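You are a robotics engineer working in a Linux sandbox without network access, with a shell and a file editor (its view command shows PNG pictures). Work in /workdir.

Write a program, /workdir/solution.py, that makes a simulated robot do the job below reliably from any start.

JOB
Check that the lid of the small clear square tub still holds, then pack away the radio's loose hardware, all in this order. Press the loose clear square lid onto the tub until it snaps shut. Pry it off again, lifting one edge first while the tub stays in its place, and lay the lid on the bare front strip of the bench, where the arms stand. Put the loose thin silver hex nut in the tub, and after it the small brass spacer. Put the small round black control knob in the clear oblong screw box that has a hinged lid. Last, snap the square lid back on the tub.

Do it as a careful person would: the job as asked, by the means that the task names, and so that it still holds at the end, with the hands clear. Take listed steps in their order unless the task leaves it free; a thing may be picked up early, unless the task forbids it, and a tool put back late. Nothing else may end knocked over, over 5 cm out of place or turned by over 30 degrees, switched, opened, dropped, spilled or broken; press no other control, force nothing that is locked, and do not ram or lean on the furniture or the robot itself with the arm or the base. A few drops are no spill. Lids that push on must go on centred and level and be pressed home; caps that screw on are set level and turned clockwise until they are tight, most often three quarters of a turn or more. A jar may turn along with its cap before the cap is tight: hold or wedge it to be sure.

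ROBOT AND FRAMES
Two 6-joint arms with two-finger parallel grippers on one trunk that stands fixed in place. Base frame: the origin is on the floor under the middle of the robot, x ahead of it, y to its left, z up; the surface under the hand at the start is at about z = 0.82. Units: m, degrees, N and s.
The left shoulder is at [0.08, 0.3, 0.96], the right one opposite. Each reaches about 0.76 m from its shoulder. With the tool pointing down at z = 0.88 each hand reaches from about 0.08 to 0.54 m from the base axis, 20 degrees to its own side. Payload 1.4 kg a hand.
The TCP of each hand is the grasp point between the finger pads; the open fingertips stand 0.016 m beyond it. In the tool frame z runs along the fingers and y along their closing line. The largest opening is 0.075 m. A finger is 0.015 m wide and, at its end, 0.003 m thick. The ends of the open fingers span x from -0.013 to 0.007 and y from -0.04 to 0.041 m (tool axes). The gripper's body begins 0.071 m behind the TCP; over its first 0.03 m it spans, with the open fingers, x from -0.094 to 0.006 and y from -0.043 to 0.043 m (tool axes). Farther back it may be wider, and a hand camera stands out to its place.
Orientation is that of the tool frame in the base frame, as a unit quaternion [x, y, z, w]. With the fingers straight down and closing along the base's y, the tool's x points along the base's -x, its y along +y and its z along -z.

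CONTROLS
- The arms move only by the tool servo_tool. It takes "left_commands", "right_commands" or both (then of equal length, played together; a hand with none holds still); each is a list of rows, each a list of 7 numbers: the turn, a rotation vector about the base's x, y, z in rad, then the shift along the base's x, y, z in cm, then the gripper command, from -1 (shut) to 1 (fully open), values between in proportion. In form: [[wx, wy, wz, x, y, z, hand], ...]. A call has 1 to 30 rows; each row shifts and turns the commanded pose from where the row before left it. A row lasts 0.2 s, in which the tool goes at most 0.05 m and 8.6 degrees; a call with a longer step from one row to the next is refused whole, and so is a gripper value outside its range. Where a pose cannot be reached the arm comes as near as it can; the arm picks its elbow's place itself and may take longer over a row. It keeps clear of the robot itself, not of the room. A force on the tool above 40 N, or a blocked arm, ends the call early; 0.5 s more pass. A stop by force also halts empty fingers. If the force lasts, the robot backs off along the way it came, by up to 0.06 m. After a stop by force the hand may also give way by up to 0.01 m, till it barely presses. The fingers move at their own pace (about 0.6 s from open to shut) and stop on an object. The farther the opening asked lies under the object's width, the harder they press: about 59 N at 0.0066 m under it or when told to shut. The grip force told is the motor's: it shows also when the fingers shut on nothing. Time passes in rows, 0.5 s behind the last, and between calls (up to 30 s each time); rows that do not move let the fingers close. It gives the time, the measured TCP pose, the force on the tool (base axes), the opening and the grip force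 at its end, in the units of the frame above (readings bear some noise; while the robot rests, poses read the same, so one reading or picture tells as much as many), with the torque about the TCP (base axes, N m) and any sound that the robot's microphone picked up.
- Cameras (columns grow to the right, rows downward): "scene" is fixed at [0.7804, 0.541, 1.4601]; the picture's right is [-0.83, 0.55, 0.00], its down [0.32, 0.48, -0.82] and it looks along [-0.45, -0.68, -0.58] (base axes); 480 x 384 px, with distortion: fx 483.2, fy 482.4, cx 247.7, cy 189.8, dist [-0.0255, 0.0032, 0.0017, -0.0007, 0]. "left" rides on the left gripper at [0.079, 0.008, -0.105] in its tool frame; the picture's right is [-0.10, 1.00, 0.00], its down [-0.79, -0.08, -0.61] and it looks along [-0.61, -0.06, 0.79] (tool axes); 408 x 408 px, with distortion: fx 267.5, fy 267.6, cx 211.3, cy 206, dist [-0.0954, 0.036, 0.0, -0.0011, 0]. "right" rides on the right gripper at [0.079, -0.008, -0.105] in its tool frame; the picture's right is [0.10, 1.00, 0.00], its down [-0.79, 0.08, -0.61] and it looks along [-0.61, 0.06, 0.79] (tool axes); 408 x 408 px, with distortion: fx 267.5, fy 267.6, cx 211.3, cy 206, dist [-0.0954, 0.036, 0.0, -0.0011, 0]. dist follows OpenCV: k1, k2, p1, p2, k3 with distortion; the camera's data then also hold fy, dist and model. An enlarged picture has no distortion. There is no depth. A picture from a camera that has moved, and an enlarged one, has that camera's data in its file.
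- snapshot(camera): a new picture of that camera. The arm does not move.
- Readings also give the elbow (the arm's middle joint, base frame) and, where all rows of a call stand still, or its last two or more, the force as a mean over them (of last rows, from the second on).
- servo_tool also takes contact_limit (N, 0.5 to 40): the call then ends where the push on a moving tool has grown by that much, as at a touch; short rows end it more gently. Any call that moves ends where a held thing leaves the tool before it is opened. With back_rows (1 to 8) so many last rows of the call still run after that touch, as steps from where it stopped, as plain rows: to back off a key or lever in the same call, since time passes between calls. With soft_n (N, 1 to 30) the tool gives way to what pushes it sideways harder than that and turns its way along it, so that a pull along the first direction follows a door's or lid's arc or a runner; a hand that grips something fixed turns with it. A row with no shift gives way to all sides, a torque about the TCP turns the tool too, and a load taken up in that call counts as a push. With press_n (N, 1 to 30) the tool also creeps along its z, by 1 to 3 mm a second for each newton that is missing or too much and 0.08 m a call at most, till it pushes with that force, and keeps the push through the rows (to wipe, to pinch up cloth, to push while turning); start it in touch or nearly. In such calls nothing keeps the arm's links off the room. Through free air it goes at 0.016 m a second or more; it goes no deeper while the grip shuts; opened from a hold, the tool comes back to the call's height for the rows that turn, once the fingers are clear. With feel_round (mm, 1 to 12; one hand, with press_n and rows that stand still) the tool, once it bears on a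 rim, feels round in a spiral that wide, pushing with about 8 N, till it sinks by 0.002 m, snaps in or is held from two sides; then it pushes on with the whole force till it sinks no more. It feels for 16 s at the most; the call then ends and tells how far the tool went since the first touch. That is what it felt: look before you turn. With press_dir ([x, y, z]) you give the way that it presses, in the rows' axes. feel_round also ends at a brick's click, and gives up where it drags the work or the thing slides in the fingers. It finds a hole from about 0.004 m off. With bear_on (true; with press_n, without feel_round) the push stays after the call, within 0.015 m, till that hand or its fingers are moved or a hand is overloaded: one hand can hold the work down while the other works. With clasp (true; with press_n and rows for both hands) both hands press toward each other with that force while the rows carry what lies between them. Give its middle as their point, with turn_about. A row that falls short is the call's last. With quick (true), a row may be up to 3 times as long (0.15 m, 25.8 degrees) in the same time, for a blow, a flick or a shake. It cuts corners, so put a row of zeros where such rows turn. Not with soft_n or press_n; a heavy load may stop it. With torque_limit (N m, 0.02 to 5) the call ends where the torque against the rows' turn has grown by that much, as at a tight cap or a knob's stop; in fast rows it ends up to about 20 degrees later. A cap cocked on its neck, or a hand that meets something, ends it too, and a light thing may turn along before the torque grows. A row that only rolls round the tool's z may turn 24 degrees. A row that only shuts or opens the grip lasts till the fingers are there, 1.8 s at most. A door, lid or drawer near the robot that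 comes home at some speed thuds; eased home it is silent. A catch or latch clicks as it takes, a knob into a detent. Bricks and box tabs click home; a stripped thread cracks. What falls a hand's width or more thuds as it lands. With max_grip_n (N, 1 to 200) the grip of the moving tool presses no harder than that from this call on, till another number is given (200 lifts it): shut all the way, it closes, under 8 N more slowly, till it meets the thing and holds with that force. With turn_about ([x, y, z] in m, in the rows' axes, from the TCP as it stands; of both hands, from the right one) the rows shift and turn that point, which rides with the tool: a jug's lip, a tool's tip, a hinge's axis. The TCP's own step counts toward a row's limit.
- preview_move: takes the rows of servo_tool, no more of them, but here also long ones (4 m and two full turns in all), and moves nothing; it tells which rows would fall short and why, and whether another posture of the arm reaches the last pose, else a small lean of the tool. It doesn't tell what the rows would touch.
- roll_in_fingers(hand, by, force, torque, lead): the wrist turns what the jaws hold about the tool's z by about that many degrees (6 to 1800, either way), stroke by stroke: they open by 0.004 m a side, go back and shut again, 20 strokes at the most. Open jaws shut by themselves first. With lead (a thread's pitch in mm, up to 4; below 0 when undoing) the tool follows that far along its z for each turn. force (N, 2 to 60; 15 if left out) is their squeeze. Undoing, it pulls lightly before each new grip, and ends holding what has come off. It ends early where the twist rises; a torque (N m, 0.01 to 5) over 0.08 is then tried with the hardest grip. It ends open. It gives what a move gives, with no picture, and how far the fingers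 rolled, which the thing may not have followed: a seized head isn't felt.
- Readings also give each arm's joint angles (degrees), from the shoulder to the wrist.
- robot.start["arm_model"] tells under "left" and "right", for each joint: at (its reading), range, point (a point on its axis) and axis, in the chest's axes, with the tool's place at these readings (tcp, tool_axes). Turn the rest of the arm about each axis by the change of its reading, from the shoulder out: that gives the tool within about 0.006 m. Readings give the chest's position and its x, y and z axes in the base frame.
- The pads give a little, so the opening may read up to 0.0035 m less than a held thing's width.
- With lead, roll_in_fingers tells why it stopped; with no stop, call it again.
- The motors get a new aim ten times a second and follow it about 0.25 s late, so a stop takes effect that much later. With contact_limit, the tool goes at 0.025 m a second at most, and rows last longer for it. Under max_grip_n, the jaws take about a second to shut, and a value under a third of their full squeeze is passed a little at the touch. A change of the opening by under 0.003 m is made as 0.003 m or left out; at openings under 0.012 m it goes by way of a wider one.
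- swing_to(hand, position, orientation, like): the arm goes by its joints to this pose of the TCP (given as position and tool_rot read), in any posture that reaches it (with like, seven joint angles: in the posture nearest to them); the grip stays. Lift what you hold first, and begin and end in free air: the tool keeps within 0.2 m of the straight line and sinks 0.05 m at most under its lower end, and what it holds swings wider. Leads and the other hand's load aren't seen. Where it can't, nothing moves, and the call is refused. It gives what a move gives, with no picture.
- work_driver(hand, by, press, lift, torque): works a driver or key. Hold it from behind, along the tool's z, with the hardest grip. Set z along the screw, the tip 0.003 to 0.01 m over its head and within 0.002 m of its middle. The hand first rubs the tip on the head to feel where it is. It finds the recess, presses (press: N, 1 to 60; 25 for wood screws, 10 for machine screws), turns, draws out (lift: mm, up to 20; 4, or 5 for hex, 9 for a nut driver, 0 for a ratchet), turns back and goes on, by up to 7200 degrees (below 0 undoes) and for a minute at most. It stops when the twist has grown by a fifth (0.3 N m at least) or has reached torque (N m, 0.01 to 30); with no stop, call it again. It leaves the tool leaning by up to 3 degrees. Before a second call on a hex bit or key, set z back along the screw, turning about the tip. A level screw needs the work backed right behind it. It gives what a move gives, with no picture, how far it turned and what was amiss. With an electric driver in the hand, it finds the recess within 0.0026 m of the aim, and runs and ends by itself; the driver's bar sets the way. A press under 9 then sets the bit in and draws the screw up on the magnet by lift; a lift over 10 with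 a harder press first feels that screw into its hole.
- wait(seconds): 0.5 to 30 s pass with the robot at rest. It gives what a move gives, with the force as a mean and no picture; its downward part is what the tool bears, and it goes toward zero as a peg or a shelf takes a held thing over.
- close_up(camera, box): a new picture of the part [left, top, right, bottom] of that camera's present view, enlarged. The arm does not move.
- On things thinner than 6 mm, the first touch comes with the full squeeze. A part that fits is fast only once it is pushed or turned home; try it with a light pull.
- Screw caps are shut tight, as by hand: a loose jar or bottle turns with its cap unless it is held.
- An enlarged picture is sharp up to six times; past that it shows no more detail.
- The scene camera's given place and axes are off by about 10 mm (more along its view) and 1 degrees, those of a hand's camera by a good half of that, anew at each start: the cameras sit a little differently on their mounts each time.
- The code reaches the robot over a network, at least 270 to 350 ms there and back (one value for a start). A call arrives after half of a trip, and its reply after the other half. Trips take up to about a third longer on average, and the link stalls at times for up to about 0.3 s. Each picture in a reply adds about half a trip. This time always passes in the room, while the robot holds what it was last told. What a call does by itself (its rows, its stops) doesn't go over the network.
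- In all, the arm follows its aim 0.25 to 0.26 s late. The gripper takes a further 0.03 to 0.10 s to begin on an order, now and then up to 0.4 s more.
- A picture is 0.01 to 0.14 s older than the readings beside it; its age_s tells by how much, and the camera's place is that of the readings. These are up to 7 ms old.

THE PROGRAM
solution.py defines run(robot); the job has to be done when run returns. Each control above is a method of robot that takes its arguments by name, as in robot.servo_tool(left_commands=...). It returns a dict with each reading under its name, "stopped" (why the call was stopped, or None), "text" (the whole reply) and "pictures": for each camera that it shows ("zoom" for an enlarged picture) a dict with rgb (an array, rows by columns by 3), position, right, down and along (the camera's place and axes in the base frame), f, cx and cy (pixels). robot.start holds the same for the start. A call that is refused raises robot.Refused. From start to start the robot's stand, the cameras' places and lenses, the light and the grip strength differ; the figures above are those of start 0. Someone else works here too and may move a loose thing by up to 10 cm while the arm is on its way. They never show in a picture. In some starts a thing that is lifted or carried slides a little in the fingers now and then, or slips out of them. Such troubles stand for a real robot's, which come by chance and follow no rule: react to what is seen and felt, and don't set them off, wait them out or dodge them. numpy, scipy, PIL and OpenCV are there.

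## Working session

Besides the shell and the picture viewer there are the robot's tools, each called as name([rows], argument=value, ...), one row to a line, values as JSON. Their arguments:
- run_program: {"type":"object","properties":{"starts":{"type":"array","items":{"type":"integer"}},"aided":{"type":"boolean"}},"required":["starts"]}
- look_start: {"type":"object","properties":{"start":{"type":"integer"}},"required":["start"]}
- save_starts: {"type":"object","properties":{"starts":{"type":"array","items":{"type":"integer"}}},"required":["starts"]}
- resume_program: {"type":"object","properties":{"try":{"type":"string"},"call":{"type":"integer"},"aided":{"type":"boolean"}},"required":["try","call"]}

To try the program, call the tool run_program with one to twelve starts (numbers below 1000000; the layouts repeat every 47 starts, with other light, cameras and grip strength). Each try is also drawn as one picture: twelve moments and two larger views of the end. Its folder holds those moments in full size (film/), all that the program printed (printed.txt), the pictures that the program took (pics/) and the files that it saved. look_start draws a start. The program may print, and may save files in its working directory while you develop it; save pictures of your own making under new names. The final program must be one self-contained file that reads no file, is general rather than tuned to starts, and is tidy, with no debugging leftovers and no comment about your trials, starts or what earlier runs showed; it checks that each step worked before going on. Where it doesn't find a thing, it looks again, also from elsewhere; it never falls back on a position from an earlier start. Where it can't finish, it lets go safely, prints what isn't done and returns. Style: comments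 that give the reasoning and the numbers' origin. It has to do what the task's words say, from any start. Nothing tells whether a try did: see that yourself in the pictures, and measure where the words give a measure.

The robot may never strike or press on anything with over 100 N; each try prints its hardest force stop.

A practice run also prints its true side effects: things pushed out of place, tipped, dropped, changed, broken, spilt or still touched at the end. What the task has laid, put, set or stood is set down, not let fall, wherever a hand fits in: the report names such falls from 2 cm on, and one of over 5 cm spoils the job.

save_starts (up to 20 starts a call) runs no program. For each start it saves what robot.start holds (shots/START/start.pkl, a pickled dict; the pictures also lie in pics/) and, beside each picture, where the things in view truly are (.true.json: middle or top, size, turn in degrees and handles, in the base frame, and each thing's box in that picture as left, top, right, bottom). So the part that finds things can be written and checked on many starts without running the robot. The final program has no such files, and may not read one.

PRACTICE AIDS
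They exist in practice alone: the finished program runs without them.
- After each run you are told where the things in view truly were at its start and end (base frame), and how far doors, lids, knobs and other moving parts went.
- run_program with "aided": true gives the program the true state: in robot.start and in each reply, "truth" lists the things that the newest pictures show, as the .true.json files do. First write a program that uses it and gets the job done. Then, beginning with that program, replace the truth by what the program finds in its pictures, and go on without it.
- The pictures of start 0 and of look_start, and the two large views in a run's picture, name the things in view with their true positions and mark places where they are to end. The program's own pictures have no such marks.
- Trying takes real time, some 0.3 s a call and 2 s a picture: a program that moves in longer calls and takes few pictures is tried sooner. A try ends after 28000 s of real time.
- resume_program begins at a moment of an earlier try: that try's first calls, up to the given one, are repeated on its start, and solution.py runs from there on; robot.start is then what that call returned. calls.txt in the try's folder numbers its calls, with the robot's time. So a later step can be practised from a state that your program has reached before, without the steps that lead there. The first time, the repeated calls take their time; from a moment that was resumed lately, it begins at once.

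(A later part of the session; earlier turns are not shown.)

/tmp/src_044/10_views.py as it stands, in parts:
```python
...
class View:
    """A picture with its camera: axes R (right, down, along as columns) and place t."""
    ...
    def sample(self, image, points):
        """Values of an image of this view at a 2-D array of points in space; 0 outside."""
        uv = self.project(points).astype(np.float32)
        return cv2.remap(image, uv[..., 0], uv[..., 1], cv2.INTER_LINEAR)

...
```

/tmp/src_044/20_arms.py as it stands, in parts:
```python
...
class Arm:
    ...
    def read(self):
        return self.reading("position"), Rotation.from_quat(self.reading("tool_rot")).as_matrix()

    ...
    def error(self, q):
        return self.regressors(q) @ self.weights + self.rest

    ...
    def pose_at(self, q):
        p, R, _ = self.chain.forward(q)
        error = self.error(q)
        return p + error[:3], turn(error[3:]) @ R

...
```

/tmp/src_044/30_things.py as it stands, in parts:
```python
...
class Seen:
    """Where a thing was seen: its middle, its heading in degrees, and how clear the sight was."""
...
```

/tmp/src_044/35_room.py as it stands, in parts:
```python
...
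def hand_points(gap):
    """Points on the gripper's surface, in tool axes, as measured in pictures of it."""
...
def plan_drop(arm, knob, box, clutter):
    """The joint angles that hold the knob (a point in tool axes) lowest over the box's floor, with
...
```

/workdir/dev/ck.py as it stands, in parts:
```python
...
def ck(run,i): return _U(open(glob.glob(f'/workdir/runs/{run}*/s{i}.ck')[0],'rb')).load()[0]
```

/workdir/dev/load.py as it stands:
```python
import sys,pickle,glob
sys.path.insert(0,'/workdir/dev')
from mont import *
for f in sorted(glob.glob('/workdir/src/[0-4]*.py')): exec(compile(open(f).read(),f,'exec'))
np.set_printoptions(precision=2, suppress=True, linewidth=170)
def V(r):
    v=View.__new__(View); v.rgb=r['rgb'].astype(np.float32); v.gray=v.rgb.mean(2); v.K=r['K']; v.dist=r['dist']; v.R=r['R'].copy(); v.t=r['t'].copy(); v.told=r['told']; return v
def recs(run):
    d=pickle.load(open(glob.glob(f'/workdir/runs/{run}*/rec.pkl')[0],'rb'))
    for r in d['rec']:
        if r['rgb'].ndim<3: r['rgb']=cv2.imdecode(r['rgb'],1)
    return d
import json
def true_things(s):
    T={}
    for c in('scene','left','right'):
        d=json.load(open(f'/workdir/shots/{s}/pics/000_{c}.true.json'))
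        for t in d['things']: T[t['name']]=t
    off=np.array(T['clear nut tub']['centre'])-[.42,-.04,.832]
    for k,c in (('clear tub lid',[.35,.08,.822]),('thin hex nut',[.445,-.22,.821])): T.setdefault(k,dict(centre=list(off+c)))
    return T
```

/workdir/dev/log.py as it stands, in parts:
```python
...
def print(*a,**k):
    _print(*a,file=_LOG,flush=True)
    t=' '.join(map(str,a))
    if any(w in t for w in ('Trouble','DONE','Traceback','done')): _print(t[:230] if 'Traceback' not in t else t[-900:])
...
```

```bash
cd /workdir && cat src/10_views.py; cat dev/ck.py; cat /tmp/t.py; cat dev/log.py
```

```text
"""Snap a square tub shut, pry it open, pack a nut, a spacer and a knob, and snap the tub shut again.

The lid snaps on only if it is centred to 1.5 mm, while the arms' readings are off by more than that.
So the hand cameras first map the speckle of the bench. Each later picture is posed against that map,
which gives both the things' places and the hand's true pose. Things are found by their shapes, anew
just before each touch; each step is checked by sight, sound or the fingers' opening, and begun again
after a mishap.

Units are m, degrees, N and s unless a comment says otherwise. The things' sizes and contrasts, and
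the arms' friction and stiffness, are measured ones. The hand's main sizes are from its description.
"""
from contextlib import suppress
from itertools import product

import cv2
import numpy as np
from scipy import ndimage
from scipy.optimize import differential_evolution, least_squares
from scipy.spatial.transform import Rotation

BENCH = 0.82                 # height of the bench top; the map is built on this plane
UP = np.array([0.0, 0.0, 1.0])


class Failed(Exception):
    """A step cannot be finished; the message says why."""


class Lost(Failed):
    """A thing does not show from anywhere."""


def turn(vector):
    return Rotation.from_rotvec(vector).as_matrix()


def turn_between(a, b):
    """The rotation vector, in base axes, that takes orientation a to b."""
    return Rotation.from_matrix(b @ a.T).as_rotvec()


def about(axis, degrees):
    return Rotation.from_euler(axis, degrees, degrees=True).as_matrix()


def tool_axes(yaw=0.0, lean=0.0):
    """Fingers down, then leaning `lean` degrees so that they point towards the heading `yaw`.
    The closing line stays level and across that heading."""
    return about("z", yaw) @ about("y", -lean) @ np.diag([-1.0, 1.0, -1.0])


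def lean_of(R):
    return np.degrees(np.arccos(min(-R[2, 2], 1)))


def heading(vector):
    return np.degrees(np.arctan2(vector[1], vector[0]))


def nearest_angle(angle, wanted, period):
    """The angle equal to `angle` modulo `period` that lies nearest to `wanted`."""
    return wanted + (angle - wanted + period / 2) % period - period / 2


def evolve(cost, bounds, **options):
    """A global search; `cost` takes many candidates at once, one in each column."""
    return differential_evolution(cost, bounds, vectorized=True, updating="deferred", polish=False, **options)


def blur(image, sigma):
    return cv2.GaussianBlur(image, (0, 0), sigma)


# ------------------------------------------------------------------ pictures

class View:
    """A picture with its camera: axes R (right, down, along as columns) and place t."""

    def __init__(self, picture, pose=None):
        self.rgb = picture["rgb"].astype(np.float32)
        self.gray = self.rgb.mean(axis=2)
        self.K = np.array([[picture["f"], 0, picture["cx"]],
                           [0, picture.get("fy", picture["f"]), picture["cy"]], [0, 0, 1.0]])
        self.dist = np.array(picture.get("dist", np.zeros(5)), float)
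        axes = np.c_[picture["right"], picture["down"], picture["along"]]
        self.told = Rotation.from_matrix(axes).as_matrix(), np.array(picture["position"], float)
        self.R, self.t = pose or self.told

    def project(self, points):
        local = (points - self.t) @ self.R
        depth = np.maximum(local[..., 2], 1e-3)
        # The lens model holds only inside the picture; the clip keeps far points outside of it.
        x, y = np.clip(local[..., 0] / depth, -2, 2), np.clip(local[..., 1] / depth, -2, 2)
        k1, k2, p1, p2, _ = self.dist
        r2 = x * x + y * y
        radial = 1 + k1 * r2 + k2 * r2 * r2
        u = x * radial + 2 * p1 * x * y + p2 * (r2 + 2 * x * x)
        v = y * radial + 2 * p2 * x * y + p1 * (r2 + 2 * y * y)
        return np.stack([u * self.K[0, 0] + self.K[0, 2], v * self.K[1, 1] + self.K[1, 2]], -1)

    def sample(self, image, points):
        """Values of an image of this view at a 2-D array of points in space; 0 outside."""
        uv = self.project(points).astype(np.float32)
        return cv2.remap(image, uv[..., 0], uv[..., 1], cv2.INTER_LINEAR)

    def ground(self, z=BENCH):
        """Where the middle of the view meets the plane z. For a hand camera, whose lower half
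        the gripper fills, the middle of the upper half."""
        ray = self.R @ np.linalg.solve(self.K, [self.gray.shape[1] / 2, self.gray.shape[0] * 0.35, 1])
        return self.t + ray * (z - self.t[2]) / min(ray[2], -0.2)


def level_grid(centre, half, step):
    """Points of a level square patch about `centre`: columns run along x, rows along y."""
    ticks = np.arange(-half, half + step / 2, step)
    x, y = np.meshgrid(ticks, ticks)
    return np.stack([x, y, np.zeros_like(x)], -1) + centre


def meet_bench(R, t, rays):
    """Where camera rays meet the bench; R and t may be one pose or one for each ray."""
    world = np.einsum("...ij,...j->...i", R, rays)
    return t[..., :2] + world[:, :2] * (BENCH - t[..., 2:]) / world[:, 2:]


class Speckle:
    """The bench's speckle in one view, as SIFT features of its top-down projection."""
    STEP = 0.0005            # about the hand cameras' pixel on the bench

    def __init__(self, view):
        self.view = view
        grid = level_grid(view.ground(), 0.16, self.STEP)
        top = view.sample(view.gray, grid)
        # Equalise the contrast, and leave out the dark gripper and what lies outside the picture.
        lit = (top > 0.45 * np.percentile(top[top > 0], 80)).astype(np.uint8)
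        detail = (top - blur(top, 5)) / (blur(top, 5) + 10)
        detail /= np.sqrt(blur(detail ** 2, 8)) + 0.01
        points, self.words = cv2.SIFT_create(3000, contrastThreshold=0.02).detectAndCompute(
            np.clip(128 + 40 * detail, 0, 255).astype(np.uint8), cv2.erode(lit, np.ones((15, 15))))
        pixels = np.array([p.pt for p in points]).reshape(-1, 2)
        self.rays = (grid[0, 0] + np.c_[pixels * self.STEP, np.zeros(len(pixels))] - view.t) @ view.R

    def places(self):
        return meet_bench(self.view.R, self.view.t, self.rays)

    def match(self, other):
        """Index pairs of the features that both views show and that lie in one plane."""
        none = np.zeros((0, 2), int)
        if min(len(self.rays), len(other.rays)) < 20:
            return none
        here, there = self.places(), other.places()
        pairs = np.array([(a.queryIdx, a.trainIdx)
                          for a, b in cv2.BFMatcher().knnMatch(self.words, other.words, k=2)
                          if a.distance < 0.8 * b.distance], int).reshape(-1, 2)
        # 6 degrees of reading error at 0.3 m, in both views: more than that is a false match.
        pairs = pairs[np.linalg.norm(here[pairs[:, 0]] - there[pairs[:, 1]], axis=1) < 0.06]
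        if len(pairs) < 20:
            return none
        _, fits = cv2.findHomography(here[pairs[:, 0]] * 1e3, there[pairs[:, 1]] * 1e3, cv2.RANSAC, 0.6)
        return pairs[fits.ravel() > 0] if fits is not None and fits.sum() >= 20 else none


class BenchMap:
    """Speckle features of the bench in a few views whose poses agree with each other.

    The joint readings are off by millimetres and degrees. Any later picture that shows some of the
    same speckle gives its camera's true pose over the bench to a few tenths of a millimetre."""

    def __init__(self):
        self.frames = []
        self.shared = None                           # places on the bench that two views have shown

    def build(self, views):
        """Adjust the views' poses until each speckle lies at one place, seen from all of them."""
        frames = [Speckle(view) for view in views]
        links = [(i, j, a.match(b)[::4]) for i, a in enumerate(frames) for j, b in enumerate(frames[:i])
                 if np.linalg.norm(a.view.ground() - b.view.ground()) < 0.25]
        links = [link for link in links if len(link[2])]
        if not links:
            raise Failed("the hand cameras show no bench texture to measure against")
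        first = np.concatenate([np.full(len(m), i) for i, _, m in links])
        second = np.concatenate([np.full(len(m), j) for _, j, m in links])
        rays1 = np.concatenate([frames[i].rays[m[:, 0]] for i, _, m in links])
        rays2 = np.concatenate([frames[j].rays[m[:, 1]] for _, j, m in links])
        R0, t0 = np.array([v.R for v in views]), np.array([v.t for v in views])

        def poses(x):
            x = x.reshape(-1, 6)
            return turn(x[:, :3]) @ R0, t0 + x[:, 3:]

        def misfit(x):
            R, t = poses(x)
            apart = meet_bench(R[first], t[first], rays1) - meet_bench(R[second], t[second], rays2)
            # As an angle (1 mrad is a quarter pixel), so that a smaller map is no better fit.
            apart /= (t[first, 2:] + t[second, 2:]) / 2 - BENCH
            return np.r_[apart.ravel() / 0.001, (x.reshape(-1, 6) / np.repeat([0.1, 0.01], 3)).ravel()]

        x = least_squares(misfit, np.zeros(6 * len(views)), x_scale="jac").x
        x = least_squares(misfit, x, x_scale="jac", loss="soft_l1", f_scale=2).x
        for view, R, t in zip(views, *poses(x)):
            view.R, view.t = R, t
        self.frames = [frames[i] for i in sorted({*first, *second})]
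        self.shared = np.concatenate([frames[i].places()[m[:, 0]] for i, _, m in links])

    def rescale(self, factor, about_point):
        for frame in self.frames:
            frame.view.t = about_point + (frame.view.t - about_point) * factor

    def locate(self, view):
        """Correct the view's pose by the speckle that it shows. Tells whether that worked."""
        if not self.frames:
            return False
        new = Speckle(view)
        rays, places = [], []
        for frame in sorted(self.frames, key=lambda f: np.linalg.norm(f.view.ground() - view.ground()))[:3]:
            pairs = new.match(frame)
            rays.append(new.rays[pairs[:, 0]])
            places.append(frame.places()[pairs[:, 1]])
        rays, places = np.concatenate(rays), np.concatenate(places)
        # A small or narrow patch of speckle leaves the camera's tilt open.
        if len(rays) < 40 or np.sqrt(np.linalg.eigvalsh(np.cov(places.T))[0]) < 0.008:
            return False
        x = least_squares(lambda x: (meet_bench(turn(x[:3]) @ view.R, view.t + x[3:], rays) - places).ravel(),
                          np.zeros(6), x_scale="jac", loss="soft_l1", f_scale=0.0003).x
        view.R, view.t = turn(x[:3]) @ view.R, view.t + x[3:]
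        return True
exec(open('/workdir/dev/replay.py').read())
class Rb: start=pickle.load(open('/workdir/shots/0/start.pkl','rb')); Refused=KeyError
class _U(pickle.Unpickler):
    def persistent_load(s,k): return Rb if k=='robot' else Rb.start if k=='readings' else globals()[k[2:]]
    def find_class(s,m,n): return globals()[n] if n in globals() and isinstance(globals()[n],type) and 'numpy' not in m else super().find_class(m,n)
def ck(run,i): return _U(open(glob.glob(f'/workdir/runs/{run}*/s{i}.ck')[0],'rb')).load()[0]
exec(open('/workdir/dev/ck.py').read())
cam=np.array(list(product((0.072, 0.1), (-0.022, 0, 0.022), (-0.101, -0.129))))
cube=np.array([.086,.008,-.114])+np.array(list(product((-1,0,1),repeat=3)))*.0105@np.array([[-.1,1,0],[-.79,-.08,-.61],[-.61,-.06,.79]])
for run in ('046','036_start20','036_start13','039_start34','036_start22'):
    job=ck(run,5); arm=job.arms[0]; q,fall=plan_drop(arm,np.array([.001,0,.013]),job.box,job.clutter)
    def gaps(q):
        p,R=arm.pose_at(q); return [job.clutter.distance(P@R.T+p).min()*1e3 for P in (cam,cube)]
    print(run,job.box.foot*1e3,np.degrees(q),round(fall*1e3))
    for de in (0,-2.5): print('   elbow',de,[np.round(gaps(q-SHOULDER*np.radians(a)+np.eye(6)[2]*np.radians(de))).tolist() for a in (0,1,2,3,4,5)])


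# ================= dev harness
import pickle, time, traceback, os
np.set_printoptions(precision=1, suppress=True, linewidth=200)
_print=print; _LOG=open('log.txt','w')
def print(*a,**k):
    _print(*a,file=_LOG,flush=True)
    t=' '.join(map(str,a))
    if any(w in t for w in ('Trouble','DONE','Traceback','done')): _print(t[:230] if 'Traceback' not in t else t[-900:])
REC=[]; TRUTH={}; T0=time.time(); LINK=[None]
NAMES={'tub':'clear nut tub','shut tub':'clear tub lid','lid':'clear tub lid','nut':'thin hex nut','spacer':'brass spacer','knob':'spare control knob','screw box':'clear screw box'}
def now(): l=LINK[0]; return f"#{l.count} {l.readings['time_s']:.0f}s"
def rec(tag,view,**k):
    REC.append(dict(tag=f"{LINK[0].count}{tag}",rgb=view.rgb.astype(np.uint8),K=view.K,dist=view.dist,R=view.R.copy(),t=view.t.copy(),told=view.told,truth=dict(TRUTH),**k))
def tr(name):
    t=TRUTH.get(NAMES[name]); return f"[true {np.array(t['centre'])*1e3} y{t.get('yaw')} t{t.get('tilt')} z{t.get('foot_top_z')}]" if t else ''
_call=Link.call
def call(s,name,**k):
    r=_call(s,name,**k); s.count=getattr(s,'count',0)+1
    for t in r.get('truth') or []: TRUTH[t['name']]=t
    if r.get('heard'): print('  ',now(),'HEARD',r['heard'])
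    if r.get('stopped'): print('  ',now(),'STOPPED',r['stopped'])
    for line in r.get('text','').split('\n'):
        if any(w in line.lower() for w in ('short','reach','slid','left the')): print('   text:',line[:200])
    return r
Link.call=call; Link.count=0
def wrap(cls,name,before=None,after=None):
    f=getattr(cls,name) if cls else globals()[name]
    def g(*a,**k):
        if before: before(*a,**k)
        r=f(*a,**k)
        if after: after(r,*a,**k)
        return r
    g.__name__=name
    if cls: setattr(cls,name,g)
    else: globals()[name]=g
def rel(a,p,R):
    m=-a.miss(p,R); return f"{m[:3]*1e3} {np.degrees(m[3:])}"
def pose(a):
    p,R=a.pose(); return f"{a.name[0]} {p*1e3} h{heading(np.cross(R[:,1],UP)):.0f} l{np.degrees(np.arccos(-R[2,2])):.0f} tip{(p[2]+min((R@[s*TIP_HALF,0,TIP])[2] for s in(-1,1))-BENCH)*1e3:.1f}"
def a_look(v,a): rec('look'+a.name[0],v); (not v.located) and print('  ',now(),'NOT LOCATED',pose(a))
wrap(Arm,'look',after=a_look)
wrap(None,'zoom',after=lambda v,link,cam,*a:rec('zoom'+cam[0],v))
wrap(Arm,'snapshot')
wrap(Thing,'accept',after=lambda ok,t,s:print('  ',now(),'see',t.name,'ok' if ok else 'NO',f"{s.score:.2f} {s.centre*1e3} y{s.yaw:.1f} rise{s.rise[2]*1e3:.1f}",tr(t.name)))
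wrap(Arm,'settle',after=lambda ok,a,p,R,**k:print('  ',now(),'settle',a.name[0],bool(ok),rel(a,p,R)))
wrap(Arm,'grip',after=lambda r,a,o,**k:o<.07 and print('  ',now(),f'grip {o*1e3:.0f} gap {a.gap()*1e3:.1f}',pose(a),'F',a.reading('wrist_force')))
def peek(*names):
    if TRUTH and JOB[0].scene: JOB[0].scene_view(JOB[0].tub.foot,.08); return ' '.join(tr(n) for n in names)
    return ''
wrap(Job,'travel',after=lambda r,j,a,q,**k:k.get('alone',True) and print('  ',now(),'at',pose(a),'miss',rel(a,*a.pose_at(q))))
wrap(Job,'choose_grip',after=lambda r,j,t,*a:print('  ',now(),'grip plan',t.name,r[0].name,r[1:]))
wrap(Job,'find',before=lambda j,t:print('  ',now(),'FIND',t.name))
wrap(Job,'measure_lid',before=lambda j,a:setattr(a,'_l',a.load),after=lambda r,j,a:print('  ',now(),'lid in hand moved' if r else 'LID FIT FAILED',(a.load.foot-a._l.foot)*1e3,np.degrees(turn_between(a._l.axes,a.load.axes)),'est',(a.pose()[0]+a.pose()[1]@a.load.foot)*1e3,tr('lid')))
wrap(BenchMap,'rescale',before=lambda b,f,p:print('   rescale %.4f'%f,len(b.frames)))
wrap(None,'plan_drop',after=lambda r,a,k,*x:print('  ',now(),'drop plan',a.name,k*1e3,r[0] is not None and ('fall %.0f'%(r[1]*1e3),(a.pose_at(r[0])[0]+a.pose_at(r[0])[1]@k)*1e3,np.degrees(r[0]))))
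def b_release(j,a,o):
    if a.load and TRUTH and PEEK:
        p,R=a.pose(); c=p+R@(a.load.foot+a.load.axes[:,2]*a.load.thing.size[2]/2); j.scene_view(c,.08); print('  ',now(),'release',a.load.thing.name,'est',c*1e3,tr(a.load.thing.name))
wrap(Job,'release',before=b_release)
class _P(pickle.Pickler):
    def persistent_id(s,o):
        if o is s.robot: return 'robot'
        if isinstance(o,dict) and 'pictures' in o: return 'readings'
        n=getattr(o,'__name__',None)
        if callable(o) and n and globals().get(n) is o and getattr(o,'__module__','')==Link.__module__: return 'c:'+n
class _U(pickle.Unpickler):
    def persistent_load(s,k): return s.robot if k=='robot' else s.robot.start if k=='readings' else globals()[k[2:]]
View.__getstate__=lambda s:{k:(np.zeros(v.shape,np.uint8) if k=='gray' else v) for k,v in s.__dict__.items() if k!='rgb'}
JOB=[None]; SKIP=(); HEARD=''; PEEK=True; RESUME=None; STOP=99
def run(robot):
    first=0
    if RESUME:
        u=_U(open(RESUME,'rb')); u.robot=robot; job,first=u.load(); [setattr(a,'slack',np.clip(a.slack,-2*DEAD_BAND,2*DEAD_BAND)) for a in job.arms]; job.link.heard+=HEARD; TRUTH.update({t['name']:t for t in robot.start.get('truth') or []})
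    else: job=Job(Link(robot))
    LINK[0]=job.link; JOB[0]=job; left=[]
    try:
        steps=job.steps()
        for i in range(first,min(STOP,len(steps))):
            if i in SKIP: continue
            print(now(),'=== STEP',i,steps[i][0],'real %.0f'%(time.time()-T0))
            if i:
                with open(f's{i}.ck','wb') as f: p=_P(f,4); p.robot=robot; p.dump((job,i))
            if not job.attempt(*steps[i]): left=steps[i:]; break
            if i==0: print('   front',job.front)
        job.come_to_rest()
        print(now(),'NOT DONE' if left else 'ALL DONE','real %.0f'%(time.time()-T0))
    except Exception: print(traceback.format_exc())
    finally:
        for r in REC: r['rgb']=cv2.imencode('.png',r['rgb'])[1]
        pickle.dump(dict(rec=REC,fr=FR),open('rec.pkl','wb'))
MOVES=False; FR=[]
def b_play(m,**k):
    for a in m: a._w=getattr(a,'_w0',np.zeros(6))
def a_play(r,m,**k):
    if any(a.wound.any() or a._w.any() for a in m):
        print('  ',now(),'push',' | '.join(f"{pose(a)} F{a.reading('wrist_force')} T{a.reading('wrist_torque')*10} g{a.gap()*1e3:.1f}" for a in m), peek('tub','lid') if PEEK and not any(a.wound.any() for a in m) else '')
    for a in m: a._w0=a.wound.copy()
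wrap(None,'play',before=b_play,after=a_play)
def b_move(a,q,**k): a._m=(a.pose()[0],LINK[0].count)
def a_move(r,a,q,**k):
    p,R=a.pose_at(q); m=-a.miss(p,R)[:3]*1e3; n=LINK[0].count-a._m[1]
    if MOVES or (n>1 or np.abs(m).max()>5) and not k.get('once'): print('  ',now(),'move',a.name[0],n,(p-a._m[0])*1e3,'miss',m,'F',a.reading('wrist_force'),*(('q',np.degrees(a.joints()),'told',a.reading('joint angles')) if MOVES>1 else ()))
wrap(Arm,'drive',before=b_move,after=a_move)
wrap(Arm,'sink',after=lambda r,a,q:print('  ',now(),'sink',rel(a,*a.pose_at(q)),'q',np.degrees(a.joints()),'slack',np.degrees(a.slack)))
wrap(Job,'seen_in_tub',after=lambda r,j,a,p,l:print('  ',now(),'in tub',p.name,r,f"{p.seen.score:.2f}",p.foot*1e3,tr(p.name)))
wrap(Job,'swing_angle',after=lambda r,j,a,*k:a.load and print('  ',now(),'swing',r))
```

```bash
cd /workdir && cat dev/replay.py; ls runs | tail -30; sed -i 's/^class Rb:/class Refused(Exception): pass\nclass Rb:/' dev/ck.py; python3 /tmp/t.py
```

```text
exec(open('/workdir/dev/load.py').read())
import os
def pic(f):
    j=json.load(open(f)); j['rgb']=cv2.imread(f[:-5]+'.png')[...,::-1].copy(); v=View(j); v.n=os.path.basename(f)[:-5]; return v
def survey_views(d):
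    fs=sorted(glob.glob(d+'/pics/*.json')); fs=[f for f in fs if not os.path.basename(f).startswith('000')]
    L=[f for f in fs if 'left' in os.path.basename(f)][1:7]; Rr=[f for f in fs if 'right' in os.path.basename(f)][1:7]
    return [pic(f) for f in L+Rr]
FIND=dict(tub=(TUB_RIM.find,TUB_HEIGHT,.55),lid=(find_lid,LID_HEIGHT,.8),nut=(find_nut,.002,.55),spacer=(find_spacer,.003,.76),knob=(find_knob,.007,.78))
039_start34
040_start1001
040_start1002
040_start1003
040_start1004
040_start1005
040_start1006
041_start123456
041_start20417
041_start33333
041_start48151
041_start72006
041_start90210
043_start301
043_start303
043_start309
043_start315
043_start316
043_start72006
044_start14142
044_start141421
044_start27182
044_start314159
044_start577215
044_start5807
044_start61803
044_start866025
045_start577215
046_start577215
047_start577215
046 [777.92  -7.3  820.  ] [21.08 77.74 30.34  2.85 91.39 39.28] 38
   elbow 0 [[3.0, 10.0], [3.0, 17.0], [3.0, 23.0], [12.0, 23.0], [21.0, 26.0], [27.0, 32.0]]
   elbow -2.5 [[1.0, 21.0], [6.0, 22.0], [16.0, 22.0], [23.0, 27.0], [30.0, 35.0], [39.0, 43.0]]Traceback (most recent call last):
  File "/tmp/t.py", line 5, in <module>
    job=ck(run,5); arm=job.arms[0]; q,fall=plan_drop(arm,np.array([.001,0,.013]),job.box,job.clutter)
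                                           ~~~~~~~~~^^^^^^^^^^^^^^^^^^^^^^^^^^^^^^^^^^^^^^^^^^^^^^^^^
  File "/workdir/src/35_room.py", line 67, in plan_drop
    hand, axes = hand_points(0.027), box.seen.axes()
                                     ~~~~~~~~~~~~~^^
  File "/workdir/src/30_things.py", line 13, in axes
    return self.tilt @ about("z", self.yaw)
           ^^^^^^^^^
AttributeError: 'Seen' object has no attribute 'tilt'
```

```bash
cd /workdir && ls runs/046*/ runs/047*/ 2>/dev/null | head -60; tail -60 runs/046*/log.txt
```

```text
runs/046_start577215/:
calls.txt
film
film.png
log.txt
pics
printed.txt
rec.pkl
s5.ck
solution.py

runs/047_start577215/:
calls.txt
film
film.png
pics
printed.txt
solution.py
   #126 267s see knob NO 0.31 [755.4 -28.5 827. ] y0.0 rise0.0 [true [768.  12. 831.] y-38.0 t13 z[0.823, 0.84]]
   #126 267s see knob NO 0.55 [761.5  95.3 827. ] y0.0 rise0.0 [true [768.  12. 831.] y-38.0 t13 z[0.823, 0.84]]
   #127 272s move l 1 [-221.6  290.    -1.2] miss [ 1.  -0.7 -0.8] F [ 6.  -0.1  1.7]
   #128 276s move r 1 [203.3 281.6   0.5] miss [-1.2  0.9  2.4] F [6.5 3.3 2.1]
   #128 276s at r [500.9 -78.1 952.4] h0 l22 tip115.3 miss [-1.2  0.9  2.4] [-0.1  0.   0.3]
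   #130 276s see knob NO 0.25 [761.8 -10.  827. ] y0.0 rise0.0 [true [768.  12. 831.] y-38.0 t13 z[0.823, 0.84]]
   #130 276s see knob NO 0.51 [ 682.4 -165.8  827. ] y0.0 rise0.0 [true [768.  12. 831.] y-38.0 t13 z[0.823, 0.84]]
   #131 281s move r 1 [-199.9 -282.    -1.5] miss [ 2.9 -0.3 -1.3] F [ 4.4 -0.6  1.7]
   #132 285s move l 1 [ 139.4 -299.4    0.9] miss [0.2 0.3 1.3] F [-6.2  4.1 -2.8]
   #132 285s at l [440.2  60.3 951.3] h-0 l10 tip114.5 miss [0.2 0.3 1.3] [-0.1  0.1 -0.3]
   #134 285s see knob NO 0.36 [755.1  19.  827. ] y0.0 rise0.0 [true [768.  12. 831.] y-38.0 t13 z[0.823, 0.84]]
   #134 285s see knob NO 0.37 [555.6  23.  827. ] y0.0 rise0.0 [true [768.  12. 831.] y-38.0 t13 z[0.823, 0.84]]
   #135 291s move l 1 [-139.2  300.4   -0.9] miss [1.5 0.8 0.5] F [ 3.4 -0.5 -0.2]
   #136 294s move r 1 [137.4 300.4   1.4] miss [-1.6  0.4  2.8] F [-9.6 -7.4 -4.6]
   #136 294s at r [438.4 -59.6 952.7] h1 l10 tip115.9 miss [-1.6  0.4  2.8] [0.2 0.2 0.7]
   #138 294s see knob NO 0.09 [788.4   6.5 827. ] y0.0 rise0.0 [true [768.  12. 831.] y-38.0 t13 z[0.823, 0.84]]
   #138 294s see knob NO 0.52 [ 557.1 -129.2  827. ] y0.0 rise0.0 [true [768.  12. 831.] y-38.0 t13 z[0.823, 0.84]]
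   #139 300s move r 1 [-139.1 -299.5   -2.3] miss [ 0.9 -0.3 -0.7] F [5.5 0.  2.2]
   #140 302s move l 1 [ 208.8 -130.9   -0.4] miss [ 2.1 -0.8  1.2] F [-10.1   3.9  -3. ]
   #140 302s at l [512.1 229.2 951.2] h-0 l15 tip114.2 miss [ 2.1 -0.8  1.2] [-0.2 -0.5 -0.2]
   #142 302s see knob NO 0.00 [0. 0. 0.] y0.0 rise0.0 [true [768.  12. 831.] y-38.0 t13 z[0.823, 0.84]]
   #142 302s see knob NO 0.55 [637.9 291.7 827. ] y0.0 rise0.0 [true [768.  12. 831.] y-38.0 t13 z[0.823, 0.84]]
   #143 307s move l 1 [-212.2  129.6   -2.8] miss [-1.5  1.  -0.6] F [5.8 0.6 1.6]
   #144 310s move r 1 [209.6 130.3   0.8] miss [-3.8 -0.6 -1.4] F [-11.8  -3.1  -3. ]
   #144 310s at r [ 506.2 -230.6  948.6] h0 l14 tip111.6 miss [-3.8 -0.6 -1.4] [-0.2  1.2  0.1]
   #146 310s see knob NO 0.00 [0. 0. 0.] y0.0 rise0.0 [true [768.  12. 831.] y-38.0 t13 z[0.823, 0.84]]
   #146 310s see knob NO 0.49 [ 716.3 -121.5  827. ] y0.0 rise0.0 [true [768.  12. 831.] y-38.0 t13 z[0.823, 0.84]]
   #148 316s move r 2 [-206.  -129.4    0.7] miss [-2.8 -0.7 -2.2] F [-3.   1.1 -1.4]
   #149 319s move l 1 [  32.6 -300.7    1.4] miss [-0.3  0.1  0.6] F [-5.2  4.9 -2. ]
   #149 319s at l [329.7  60.1 950.6] h-0 l0 tip114.6 miss [-0.3  0.1  0.6] [-0.4  0.1 -0.1]
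   #151 319s see knob NO 0.00 [0. 0. 0.] y0.0 rise0.0 [true [768.  12. 831.] y-38.0 t13 z[0.823, 0.84]]
   #151 319s see knob NO 0.36 [416.7  17.2 827. ] y0.0 rise0.0 [true [768.  12. 831.] y-38.0 t13 z[0.823, 0.84]]
   #152 324s move l 1 [-30.2 300.7   1.4] miss [ 0.2  1.1 -0.6] F [ 5.4 -0.5  1.7]
   #153 328s move r 1 [ 33.1 300.9   2.4] miss [0.3 1.7 2. ] F [-5.4 -4.4 -3.9]
   #153 328s at r [330.3 -58.3 951.9] h0 l0 tip115.9 miss [0.3 1.7 2. ] [0.3 0.1 0.4]
   #155 328s see knob NO 0.00 [0. 0. 0.] y0.0 rise0.0 [true [768.  12. 831.] y-38.0 t13 z[0.823, 0.84]]
   #155 328s see knob NO 0.39 [ 419.1 -130.9  827. ] y0.0 rise0.0 [true [768.  12. 831.] y-38.0 t13 z[0.823, 0.84]]
   #156 332s move r 1 [ -31.4 -302.5   -1.3] miss [ 0.2 -1.3  0.6] F [4.2 0.6 1.2]
   #157 335s move l 1 [ 100.1 -121.3    0.6] miss [ 1.6 -1.9  0. ] F [-3.4  1.4 -0.3]
   #157 335s at l [401.6 238.1 950. ] h-0 l0 tip114.0 miss [ 1.6 -1.9  0. ] [-0.  -0.4 -0.4]
   #159 335s see knob NO 0.50 [770.2 -25.4 827. ] y0.0 rise0.0 [true [768.  12. 831.] y-38.0 t13 z[0.823, 0.84]]
   #159 335s see knob NO 0.36 [491.9 195.1 827. ] y0.0 rise0.0 [true [768.  12. 831.] y-38.0 t13 z[0.823, 0.84]]
   #160 338s move l 1 [-101.4  121.7   -1.3] miss [0.5 2.4 0.1] F [ 5.1 -0.7  2.2]
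   #161 341s move r 1 [100.2 121.3  -0.6] miss [ 0.   2.1 -1.1] F [-3.9 -1.8 -0.1]
   #161 341s at r [ 400.  -237.9  948.9] h0 l0 tip112.9 miss [ 0.   2.1 -1.1] [ 0.3 -0.2  0.5]
   #163 341s see knob NO 0.00 [0. 0. 0.] y0.0 rise0.0 [true [768.  12. 831.] y-38.0 t13 z[0.823, 0.84]]
   #163 341s see knob NO 0.35 [ 481.9 -147.7  827. ] y0.0 rise0.0 [true [768.  12. 831.] y-38.0 t13 z[0.823, 0.84]]
   #164 345s move r 1 [ -99.3 -120.9    0.9] miss [ 1.2 -1.8  0.5] F [5.6 0.5 1.8]
   #165 347s move l 1 [  29.8 -132.5   -0. ] miss [-1.  -1.5  0.8] F [-4.3  1.9 -1.4]
   #165 347s at l [329.  228.5 950.8] h-0 l0 tip114.8 miss [-1.  -1.5  0.8] [-0.3  0.4 -0.2]
   #167 347s see knob NO 0.32 [737.3  22.2 827. ] y0.0 rise0.0 [true [768.  12. 831.] y-38.0 t13 z[0.823, 0.84]]
   #167 347s see knob NO 0.51 [271.1 352.9 827. ] y0.0 rise0.0 [true [768.  12. 831.] y-38.0 t13 z[0.823, 0.84]]
   #168 350s move l 1 [-28.9 132.3  -0.8] miss [0.2 1.7 0.6] F [4.8 0.  0.9]
   #169 352s move r 1 [ 29.1 131.9  -0.4] miss [-0.7  0.3 -0.4] F [ 0.7 -1.2  1.4]
   #169 352s at r [ 329.3 -229.7  949.5] h0 l1 tip113.5 miss [-0.7  0.3 -0.4] [0.3 0.4 0.1]
   #171 352s see knob NO 0.00 [0. 0. 0.] y0.0 rise0.0 [true [768.  12. 831.] y-38.0 t13 z[0.823, 0.84]]
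   #171 352s see knob NO 0.44 [ 287.5 -105.8  827. ] y0.0 rise0.0 [true [768.  12. 831.] y-38.0 t13 z[0.823, 0.84]]
The knob cannot be made out in the screw box, but was let go there and shows nowhere else.
   #173 357s move r 1 [ -29.3 -130.9    0.7] miss [-0.   0.1  0.1] F [-0.7  1.8 -1.1]
#174 359s ALL DONE real 749
```

```bash
cd /workdir && head -75 runs/046*/log.txt | cut -c1-220 | tail -48; cat runs/047*/printed.txt | head -40
```

```text
   #41 61s drop plan left [ 2.  0. 13.] ('fall 37', array([759.1,  11.6, 866.5]), array([21.1, 77.8, 30.1,  2.9, 91.6, 39.2]))
   #41 61s drop plan right [ 2.  0. 13.] ('fall 56', array([762. ,  -8.5, 890.3]), array([ 22.8,  78.7,  30. ,  -0.7, 102.9,  36.4]))
   #41 61s grip plan knob left (340, 25, 0.017)
   #43 112s move l 1 [ 302.4 -223.7  -68.6] miss [1.3 0.4 1.9] F [ 1.2 -0.6 -0.6]
   #43 112s at l [601.9 137.8 884. ] h-21 l25 tip46.9 miss [1.3 0.4 1.9] [-0.4 -0.3 -0.5]
   #45 112s see knob ok 0.84 [590.3 141.1 827. ] y0.0 rise0.0 [true [590. 140. 827.] y-90.0 t0 z[0.82, 0.834]]
   #46 114s grip 31 gap 30.6 l [603.4 138.3 882.3] h-20 l26 tip45.3 F [ 2.8 -1.2  1.1]
   #48 117s move l 2 [-16.6   4.1 -10.2] miss [0.5 1.2 0.4] F [ 7.2 -2.4  0.2]
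   #49 118s move l 1 [ -0.4  -1.3 -11.4] miss [-0.5 -0.3 -1.4] F [ 3.9 -1.7  1.6]
   #49 118s at l [586.4 142.1 859.7] h-20 l25 tip22.6 miss [-0.5 -0.3 -1.4] [-0.1 -0.2 -0.1]
   #50 120s move l 1 [  0.5   0.3 -18.6] miss [ 1.1 -0.9  4.5] F [ 4.4 -1.5  1.5]
   #51 121s settle l True [-0.5  0.6  0.2] [-0.1 -0.   0. ]
   #52 123s grip 0 gap 16.6 l [585.8 142.6 839.5] h-20 l25 tip2.4 F [-2.2  0.1  0.7]
   #52 123s drop plan left [ 0.9 -0.  13.3] ('fall 37', array([759. ,  11.8, 865.9]), array([21.2, 77.7, 30. ,  3.7, 91.1, 39.7]))
   #53 131s move l 1 [-0.4  0.1 35. ] miss [ 1.  -0.6  1.3] F [ 2.2 -0.7 -2.3]
   #54 134s move l 1 [ 151.3 -122.1  107.2] miss [0.3 0.5 5.1] F [-4.   1.5 -0.2]
   #54 134s at l [738.1  20.5 988.1] h-10 l77 tip159.9 miss [0.3 0.5 5.1] [-0.  -0.4  0.5]
   #54 134s FIND screw box
   #55 134s see screw box NO 0.09 [912.3  57.9 846. ] y128.9 rise6.4 [true [773. -14. 834.] y-72.0 t0 z[0.821, 0.846]]
   #56 142s move l 1 [-438.1  339.5  -38.1] miss [ 1.  -1.5  1.1] F [ 6.8 -0.4  1.3]
   #57 142s see screw box ok 0.91 [777.8  -7.3 846. ] y109.8 rise-1.7 [true [773. -14. 834.] y-72.0 t0 z[0.821, 0.846]]
   #60 163s move l 3 [ 447.9 -342.4    8.4] miss [-0.2 -1.3  3.4] F [-17.2   7.7  -1.4]
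   #61 166s move l 1 [  1.4   0.9 -66.2] miss [2.2 0.5 9.6] F [ 3.3 -0.5  1.4]
   #64 170s sink [ 1.3 -1.8  0.9] [-0.5 -0.  -0.1] q [21.3 78.9 27.5  4.7 90.8 40.1] slack [-0.1 -0.2  2.1 -1.1 -0.   0.2]
   #65 172s grip 27 gap 26.7 l [749.4  15.6 871. ] h-3 l68 tip40.5 F [ 1.4 -0.6  0.6]
   #66 176s move l 1 [  0.4  -0.1 113.3] miss [ -0.    2.4 -20. ] F [ 0.2 -0.6 -1.2]
   #67 176s FIND knob
   #68 176s see knob NO 0.72 [808.5 122.7 827. ] y0.0 rise0.0 [true [768.  12. 831.] y-38.0 t13 z[0.823, 0.84]]
   #69 176s see knob NO 0.74 [807.5 121.1 827. ] y0.0 rise0.0 [true [768.  12. 831.] y-38.0 t13 z[0.823, 0.84]]
   #70 176s see knob NO 0.50 [344.9  84.  827. ] y0.0 rise0.0 [true [768.  12. 831.] y-38.0 t13 z[0.823, 0.84]]
   #71 176s see knob NO 0.00 [0. 0. 0.] y0.0 rise0.0 [true [768.  12. 831.] y-38.0 t13 z[0.823, 0.84]]
   #72 176s see knob NO 0.49 [231.9  99.5 827. ] y0.0 rise0.0 [true [768.  12. 831.] y-38.0 t13 z[0.823, 0.84]]
   #73 176s see knob NO 0.46 [651.9  44.4 827. ] y0.0 rise0.0 [true [768.  12. 831.] y-38.0 t13 z[0.823, 0.84]]
   #74 176s see knob NO 0.00 [0. 0. 0.] y0.0 rise0.0 [true [768.  12. 831.] y-38.0 t13 z[0.823, 0.84]]
   #75 176s see knob NO 0.70 [635.8 285.  827. ] y0.0 rise0.0 [true [768.  12. 831.] y-38.0 t13 z[0.823, 0.84]]
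   #76 184s move l 1 [-269.8   92.2  -14.3] miss [-2.   2.1  0.5] F [-2.2  2.2 -1.7]
   #76 184s at l [478.  112.1 950.5] h-0 l22 tip113.4 miss [-2.   2.1  0.5] [-0.1 -0.1 -0.1]
   #78 184s see knob NO 0.00 [0. 0. 0.] y0.0 rise0.0 [true [768.  12. 831.] y-38.0 t13 z[0.823, 0.84]]
   #78 184s see knob NO 0.49 [619.5  22.8 827. ] y0.0 rise0.0 [true [768.  12. 831.] y-38.0 t13 z[0.823, 0.84]]
   #79 190s move l 1 [-178.1  247.3   -0.5] miss [-0.1 -1.4  3.3] F [ 5.8 -0.7  2.8]
   #80 193s move r 1 [167.9 255.4  -0.3] miss [ 0.6 -0.4  0.3] F [-5.4 -2.7 -1. ]
   #80 193s at r [ 480.6 -110.4  950.3] h1 l22 tip113.2 miss [ 0.6 -0.4  0.3] [-0.4  0.3  0.6]
   #82 193s see knob NO 0.26 [765.6  -9.5 827. ] y0.0 rise0.0 [true [768.  12. 831.] y-38.0 t13 z[0.823, 0.84]]
   #82 193s see knob NO 0.51 [ 698.3 -132.2  827. ] y0.0 rise0.0 [true [768.  12. 831.] y-38.0 t13 z[0.823, 0.84]]
   #83 198s move r 1 [-181.3 -248.6   -0.6] miss [4.  1.3 1.2] F [5.4 0.8 1.8]
   #84 201s move l 1 [ 100.6 -258.6   -3.2] miss [0.8 0.5 0.9] F [-2.1  2.3 -0.4]
   #84 201s at l [400.8 100.5 950.9] h-0 l10 tip114.0 miss [0.8 0.5 0.9] [-0.2 -0.4 -0.4]
   #86 201s see knob NO 0.00 [0. 0. 0.] y0.0 rise0.0 [true [768.  12. 831.] y-38.0 t13 z[0.823, 0.84]]
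left_position [0.7487, 0.0048, 0.9118]
left_tool_rot [-0.147, 0.793, -0.308, 0.505]
left_joint angles [21.0, 77.1, 0.0, 27.4, 3.0, 90.1, 41.9]
left_wrist_force [-7.4, 3.3, 9.5]
left_finger_gap 0.0166
stopped None
clear screw box [0.774, -0.014, 0.834] -72.0 [0.821, 0.846] [0.081, 0.057, 0.025]
open radio [0.66, -0.045, 0.845] -89.0 [0.821, 0.869] [0.182, 0.095, 0.047]
```

View /workdir/runs/046_start577215/film.png

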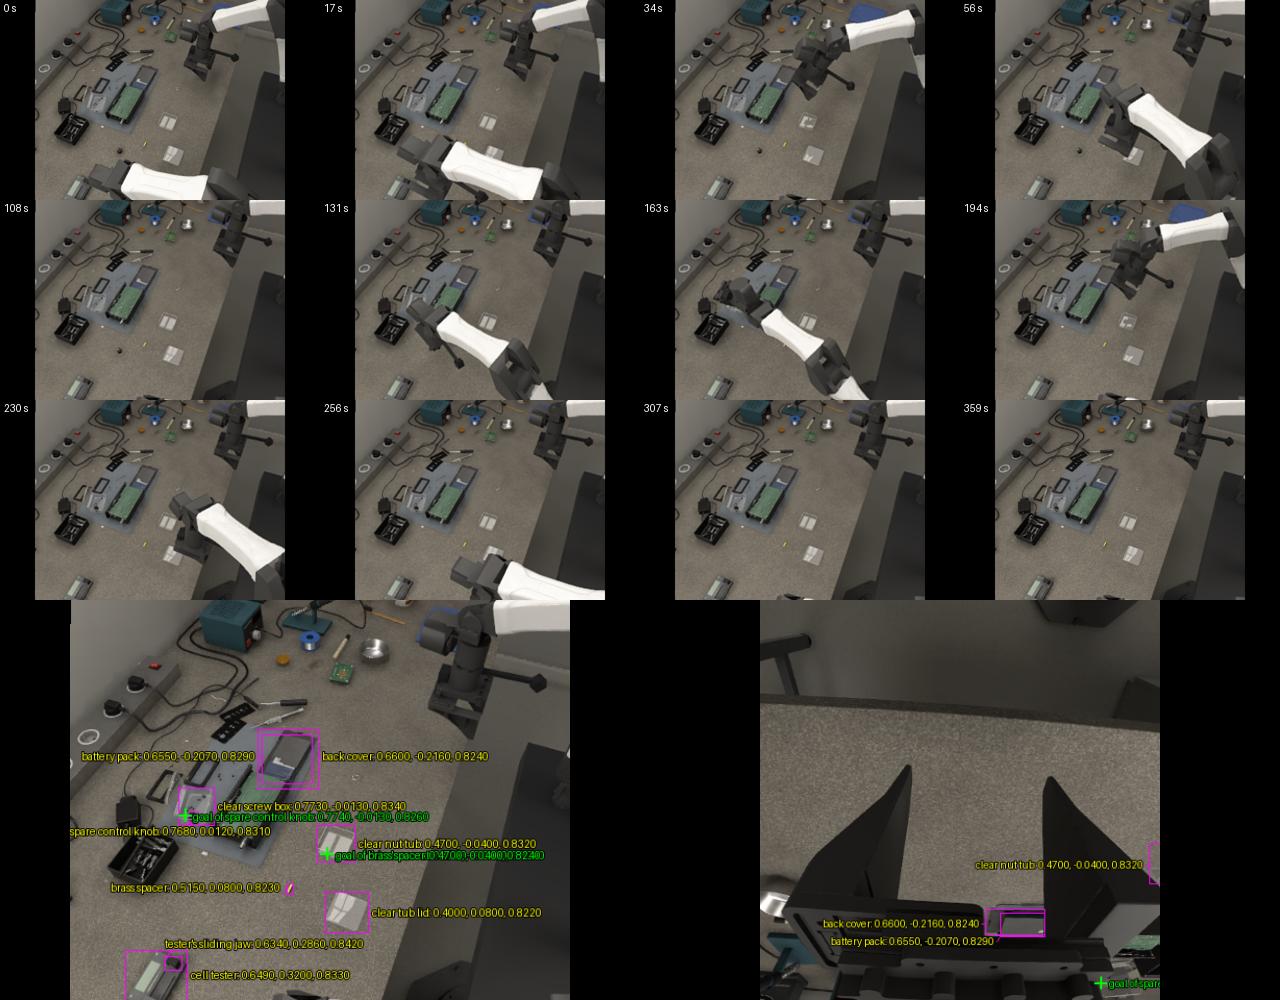

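```bash
cd /workdir && cat > /tmp/t.py <<'E'
exec(open('/workdir/dev/ck.py').read())
Seen.tilt=np.eye(3)
job=ck('046',5); arm=job.arms[0]
from scipy.spatial.transform import Rotation as Ro
q=np.radians([21.0,77.1,27.4,3.0,90.1,41.9])
p,R=arm.pose_at(q); print(p*1e3,R, arm.error(q)*1e3)
cam=np.array(list(product((0.072, 0.1), (-0.022, 0, 0.022), (-0.101, -0.129))))
print((cam@R.T+p)*1e3); print('cam centre',(p+R@arm.camera[1])*1e3, arm.camera[1]*1e3)
q2,fall=plan_drop(arm,np.array([.001,0,.013]),job.box,job.clutter)
p,R=arm.pose_at(q2); print(np.degrees(q2),p*1e3);print((cam@R.T+p)*1e3); print('cam centre',(p+R@arm.camera[1])*1e3)
import matplotlib; matplotlib.use('Agg'); import matplotlib.pyplot as plt
c=job.clutter; h=(c.field<0).sum(axis=2)*3
fig,ax=plt.subplots(1,2,figsize=(14,7))
ax[0].imshow(h.T,origin='lower',extent=[.2985,.8985,-.4515,.4485]); ax[0].set_xlim(.52,.85); ax[0].set_ylim(-.18,.15)
ax[0].plot([.6125,.7075,.7075,.6125,.6125],[-.136,-.136,.046,.046,-.136],'r')
P=hand_points(.027)@R.T+p; low=P[:,2]<.885; ax[0].scatter(P[low,0],P[low,1],c=P[low,2],s=8,cmap='autumn')
ax[1].scatter(P[:,0],P[:,2],s=5); ax[1].plot([.6125,.6125,.7075,.7075],[.82,.869,.869,.82],'r'); ax[1].set_aspect('equal')
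plt.savefig('m0.png',dpi=80)
E
python3 /tmp/t.py
```

```text
[753.24   9.85 904.94] [[-0.45  0.08  0.89]
 [-0.52  0.79 -0.34]
 [-0.72 -0.61 -0.31]] [ 4.4   5.52 -7.11 29.83  3.85 -8.38]
[[629.12 -10.59 898.04]
 [604.29  -1.12 906.84]
 [630.93   6.68 884.53]
 [606.1   16.16 893.33]
 [632.74  23.96 871.03]
 [607.9   33.43 879.83]
 [616.4  -25.11 877.76]
 [591.56 -15.64 886.56]
 [618.21  -7.84 864.26]
 [593.37   1.64 873.05]
 [620.01   9.44 850.75]
 [595.18  18.91 859.55]]
cam centre [623.89   7.49 882.01] [  76.61    1.61 -106.73]
[21.08 77.74 30.34  2.85 91.39 39.28] [748.23  16.14 872.23]
[[623.99  -4.38 868.75]
 [599.49   4.35 879.12]
 [625.23  13.78 856.39]
 [600.73  22.51 866.76]
 [626.47  31.93 844.03]
 [601.98  40.67 854.41]
 [610.52 -17.56 848.04]
 [586.02  -8.82 858.41]
 [611.76   0.6  835.68]
 [587.26   9.34 846.05]
 [613.    18.76 823.32]
 [588.51  27.5  833.69]]
cam centre [618.09  14.72 854.2 ]Traceback (most recent call last):
  File "/tmp/t.py", line 11, in <module>
    import matplotlib; matplotlib.use('Agg'); import matplotlib.pyplot as plt
    ^^^^^^^^^^^^^^^^^
ModuleNotFoundError: No module named 'matplotlib'
```

```bash
cd /workdir && cat > /tmp/t.py <<'E'
exec(open('/workdir/dev/ck.py').read())
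Seen.tilt=np.eye(3)
job=ck('046',5); arm=job.arms[0]
q2,fall=plan_drop(arm,np.array([.001,0,.013]),job.box,job.clutter)
p,R=arm.pose_at(q2)
c=job.clutter; h=(c.field<0).sum(axis=2)*3
S=2500
def px(x,y): return int((x-.54)*S),int((.12-y)*S)
X,Y=np.meshgrid(.54+np.arange(750)/S,.12-np.arange(750)/S)
H=h[np.round((X-.3)/.003).astype(int),np.round((Y+.45)/.003).astype(int)]
im=cv2.cvtColor(np.uint8(H*4),cv2.COLOR_GRAY2BGR)
cv2.rectangle(im,px(.6125+.005,-.136+.006),px(.7075+.005,.046+.006),(0,0,255),1)
P=hand_points(.027)@R.T+p
for a in P[P[:,2]<.885]:
    cv2.circle(im,px(*a[:2]),3,(0,255,0) if a[2]>.869 else (255,100,0),-1)
    if a[0]<.66: cv2.putText(im,'%d'%((a[2]-.82)*1e3),px(*a[:2]),0,.4,(0,255,255))
import os
fs=sorted(glob.glob('runs/046*/pics/*.json')); print([os.path.basename(f) for f in fs][:50])
rec=pickle.load(open('runs/046_start577215/rec.pkl','rb'))['rec']; print([r['tag'] for r in rec][:30])
r=[r for r in rec if 'zooms' in r['tag']][3]
v=View.__new__(View); v.K,v.dist,v.R,v.t=r['K'],r['dist'],r['R'],r['t']; rgb=cv2.imdecode(r['rgb'],1)[...,::-1].astype(np.float32)
im2=np.uint8(np.clip(v.sample(rgb,np.stack([X,Y,X*0+.869],-1))*1.6,0,255)).copy()
cv2.rectangle(im2,px(.6125+.005,-.136+.006),px(.7075+.005,.046+.006),(0,0,255),1)
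cv2.imwrite('m0.png',np.hstack([im,im2]))
E
python3 /tmp/t.py
```

```text
['000_left.json', '000_right.json', '000_scene.json', '003_left.json', '004_zoom.json', '005_left.json', '008_left.json', '010_left.json', '013_left.json', '015_left.json', '018_left.json', '023_right.json', '024_zoom.json', '025_right.json', '027_right.json', '030_right.json', '032_right.json', '034_right.json', '037_right.json', '042_left.json', '043_zoom.json', '045_scene.json', '046_zoom.json', '047_zoom.json', '049_zoom.json', '050_zoom.json', '054_left.json', '055_zoom.json', '068_zoom.json', '071_zoom.json', '084_zoom.json', '085_zoom.json', '086_zoom.json', '087_zoom.json', '088_zoom.json', '089_zoom.json', '090_zoom.json', '091_zoom.json', '092_zoom.json', '095_left.json', '096_zoom.json', '099_right.json', '100_zoom.json', '104_left.json', '105_zoom.json', '109_right.json', '110_zoom.json', '113_left.json', '115_zoom.json', '118_right.json']
['4zooml', '20zoomr', '34lookl', '35zooml', '38zooms', '39zooms', '40zooms', '41zooms', '44lookl', '45zooml', '55zooms', '57zooms', '67zooms', '68zooms', '69zooms', '70zooms', '71zooms', '72zooms', '73zooms', '74zooms', '75zooms', '77lookl', '78zooml', '81lookr', '82zoomr', '85lookl', '86zooml', '89lookr', '90zoomr', '93lookl']
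```

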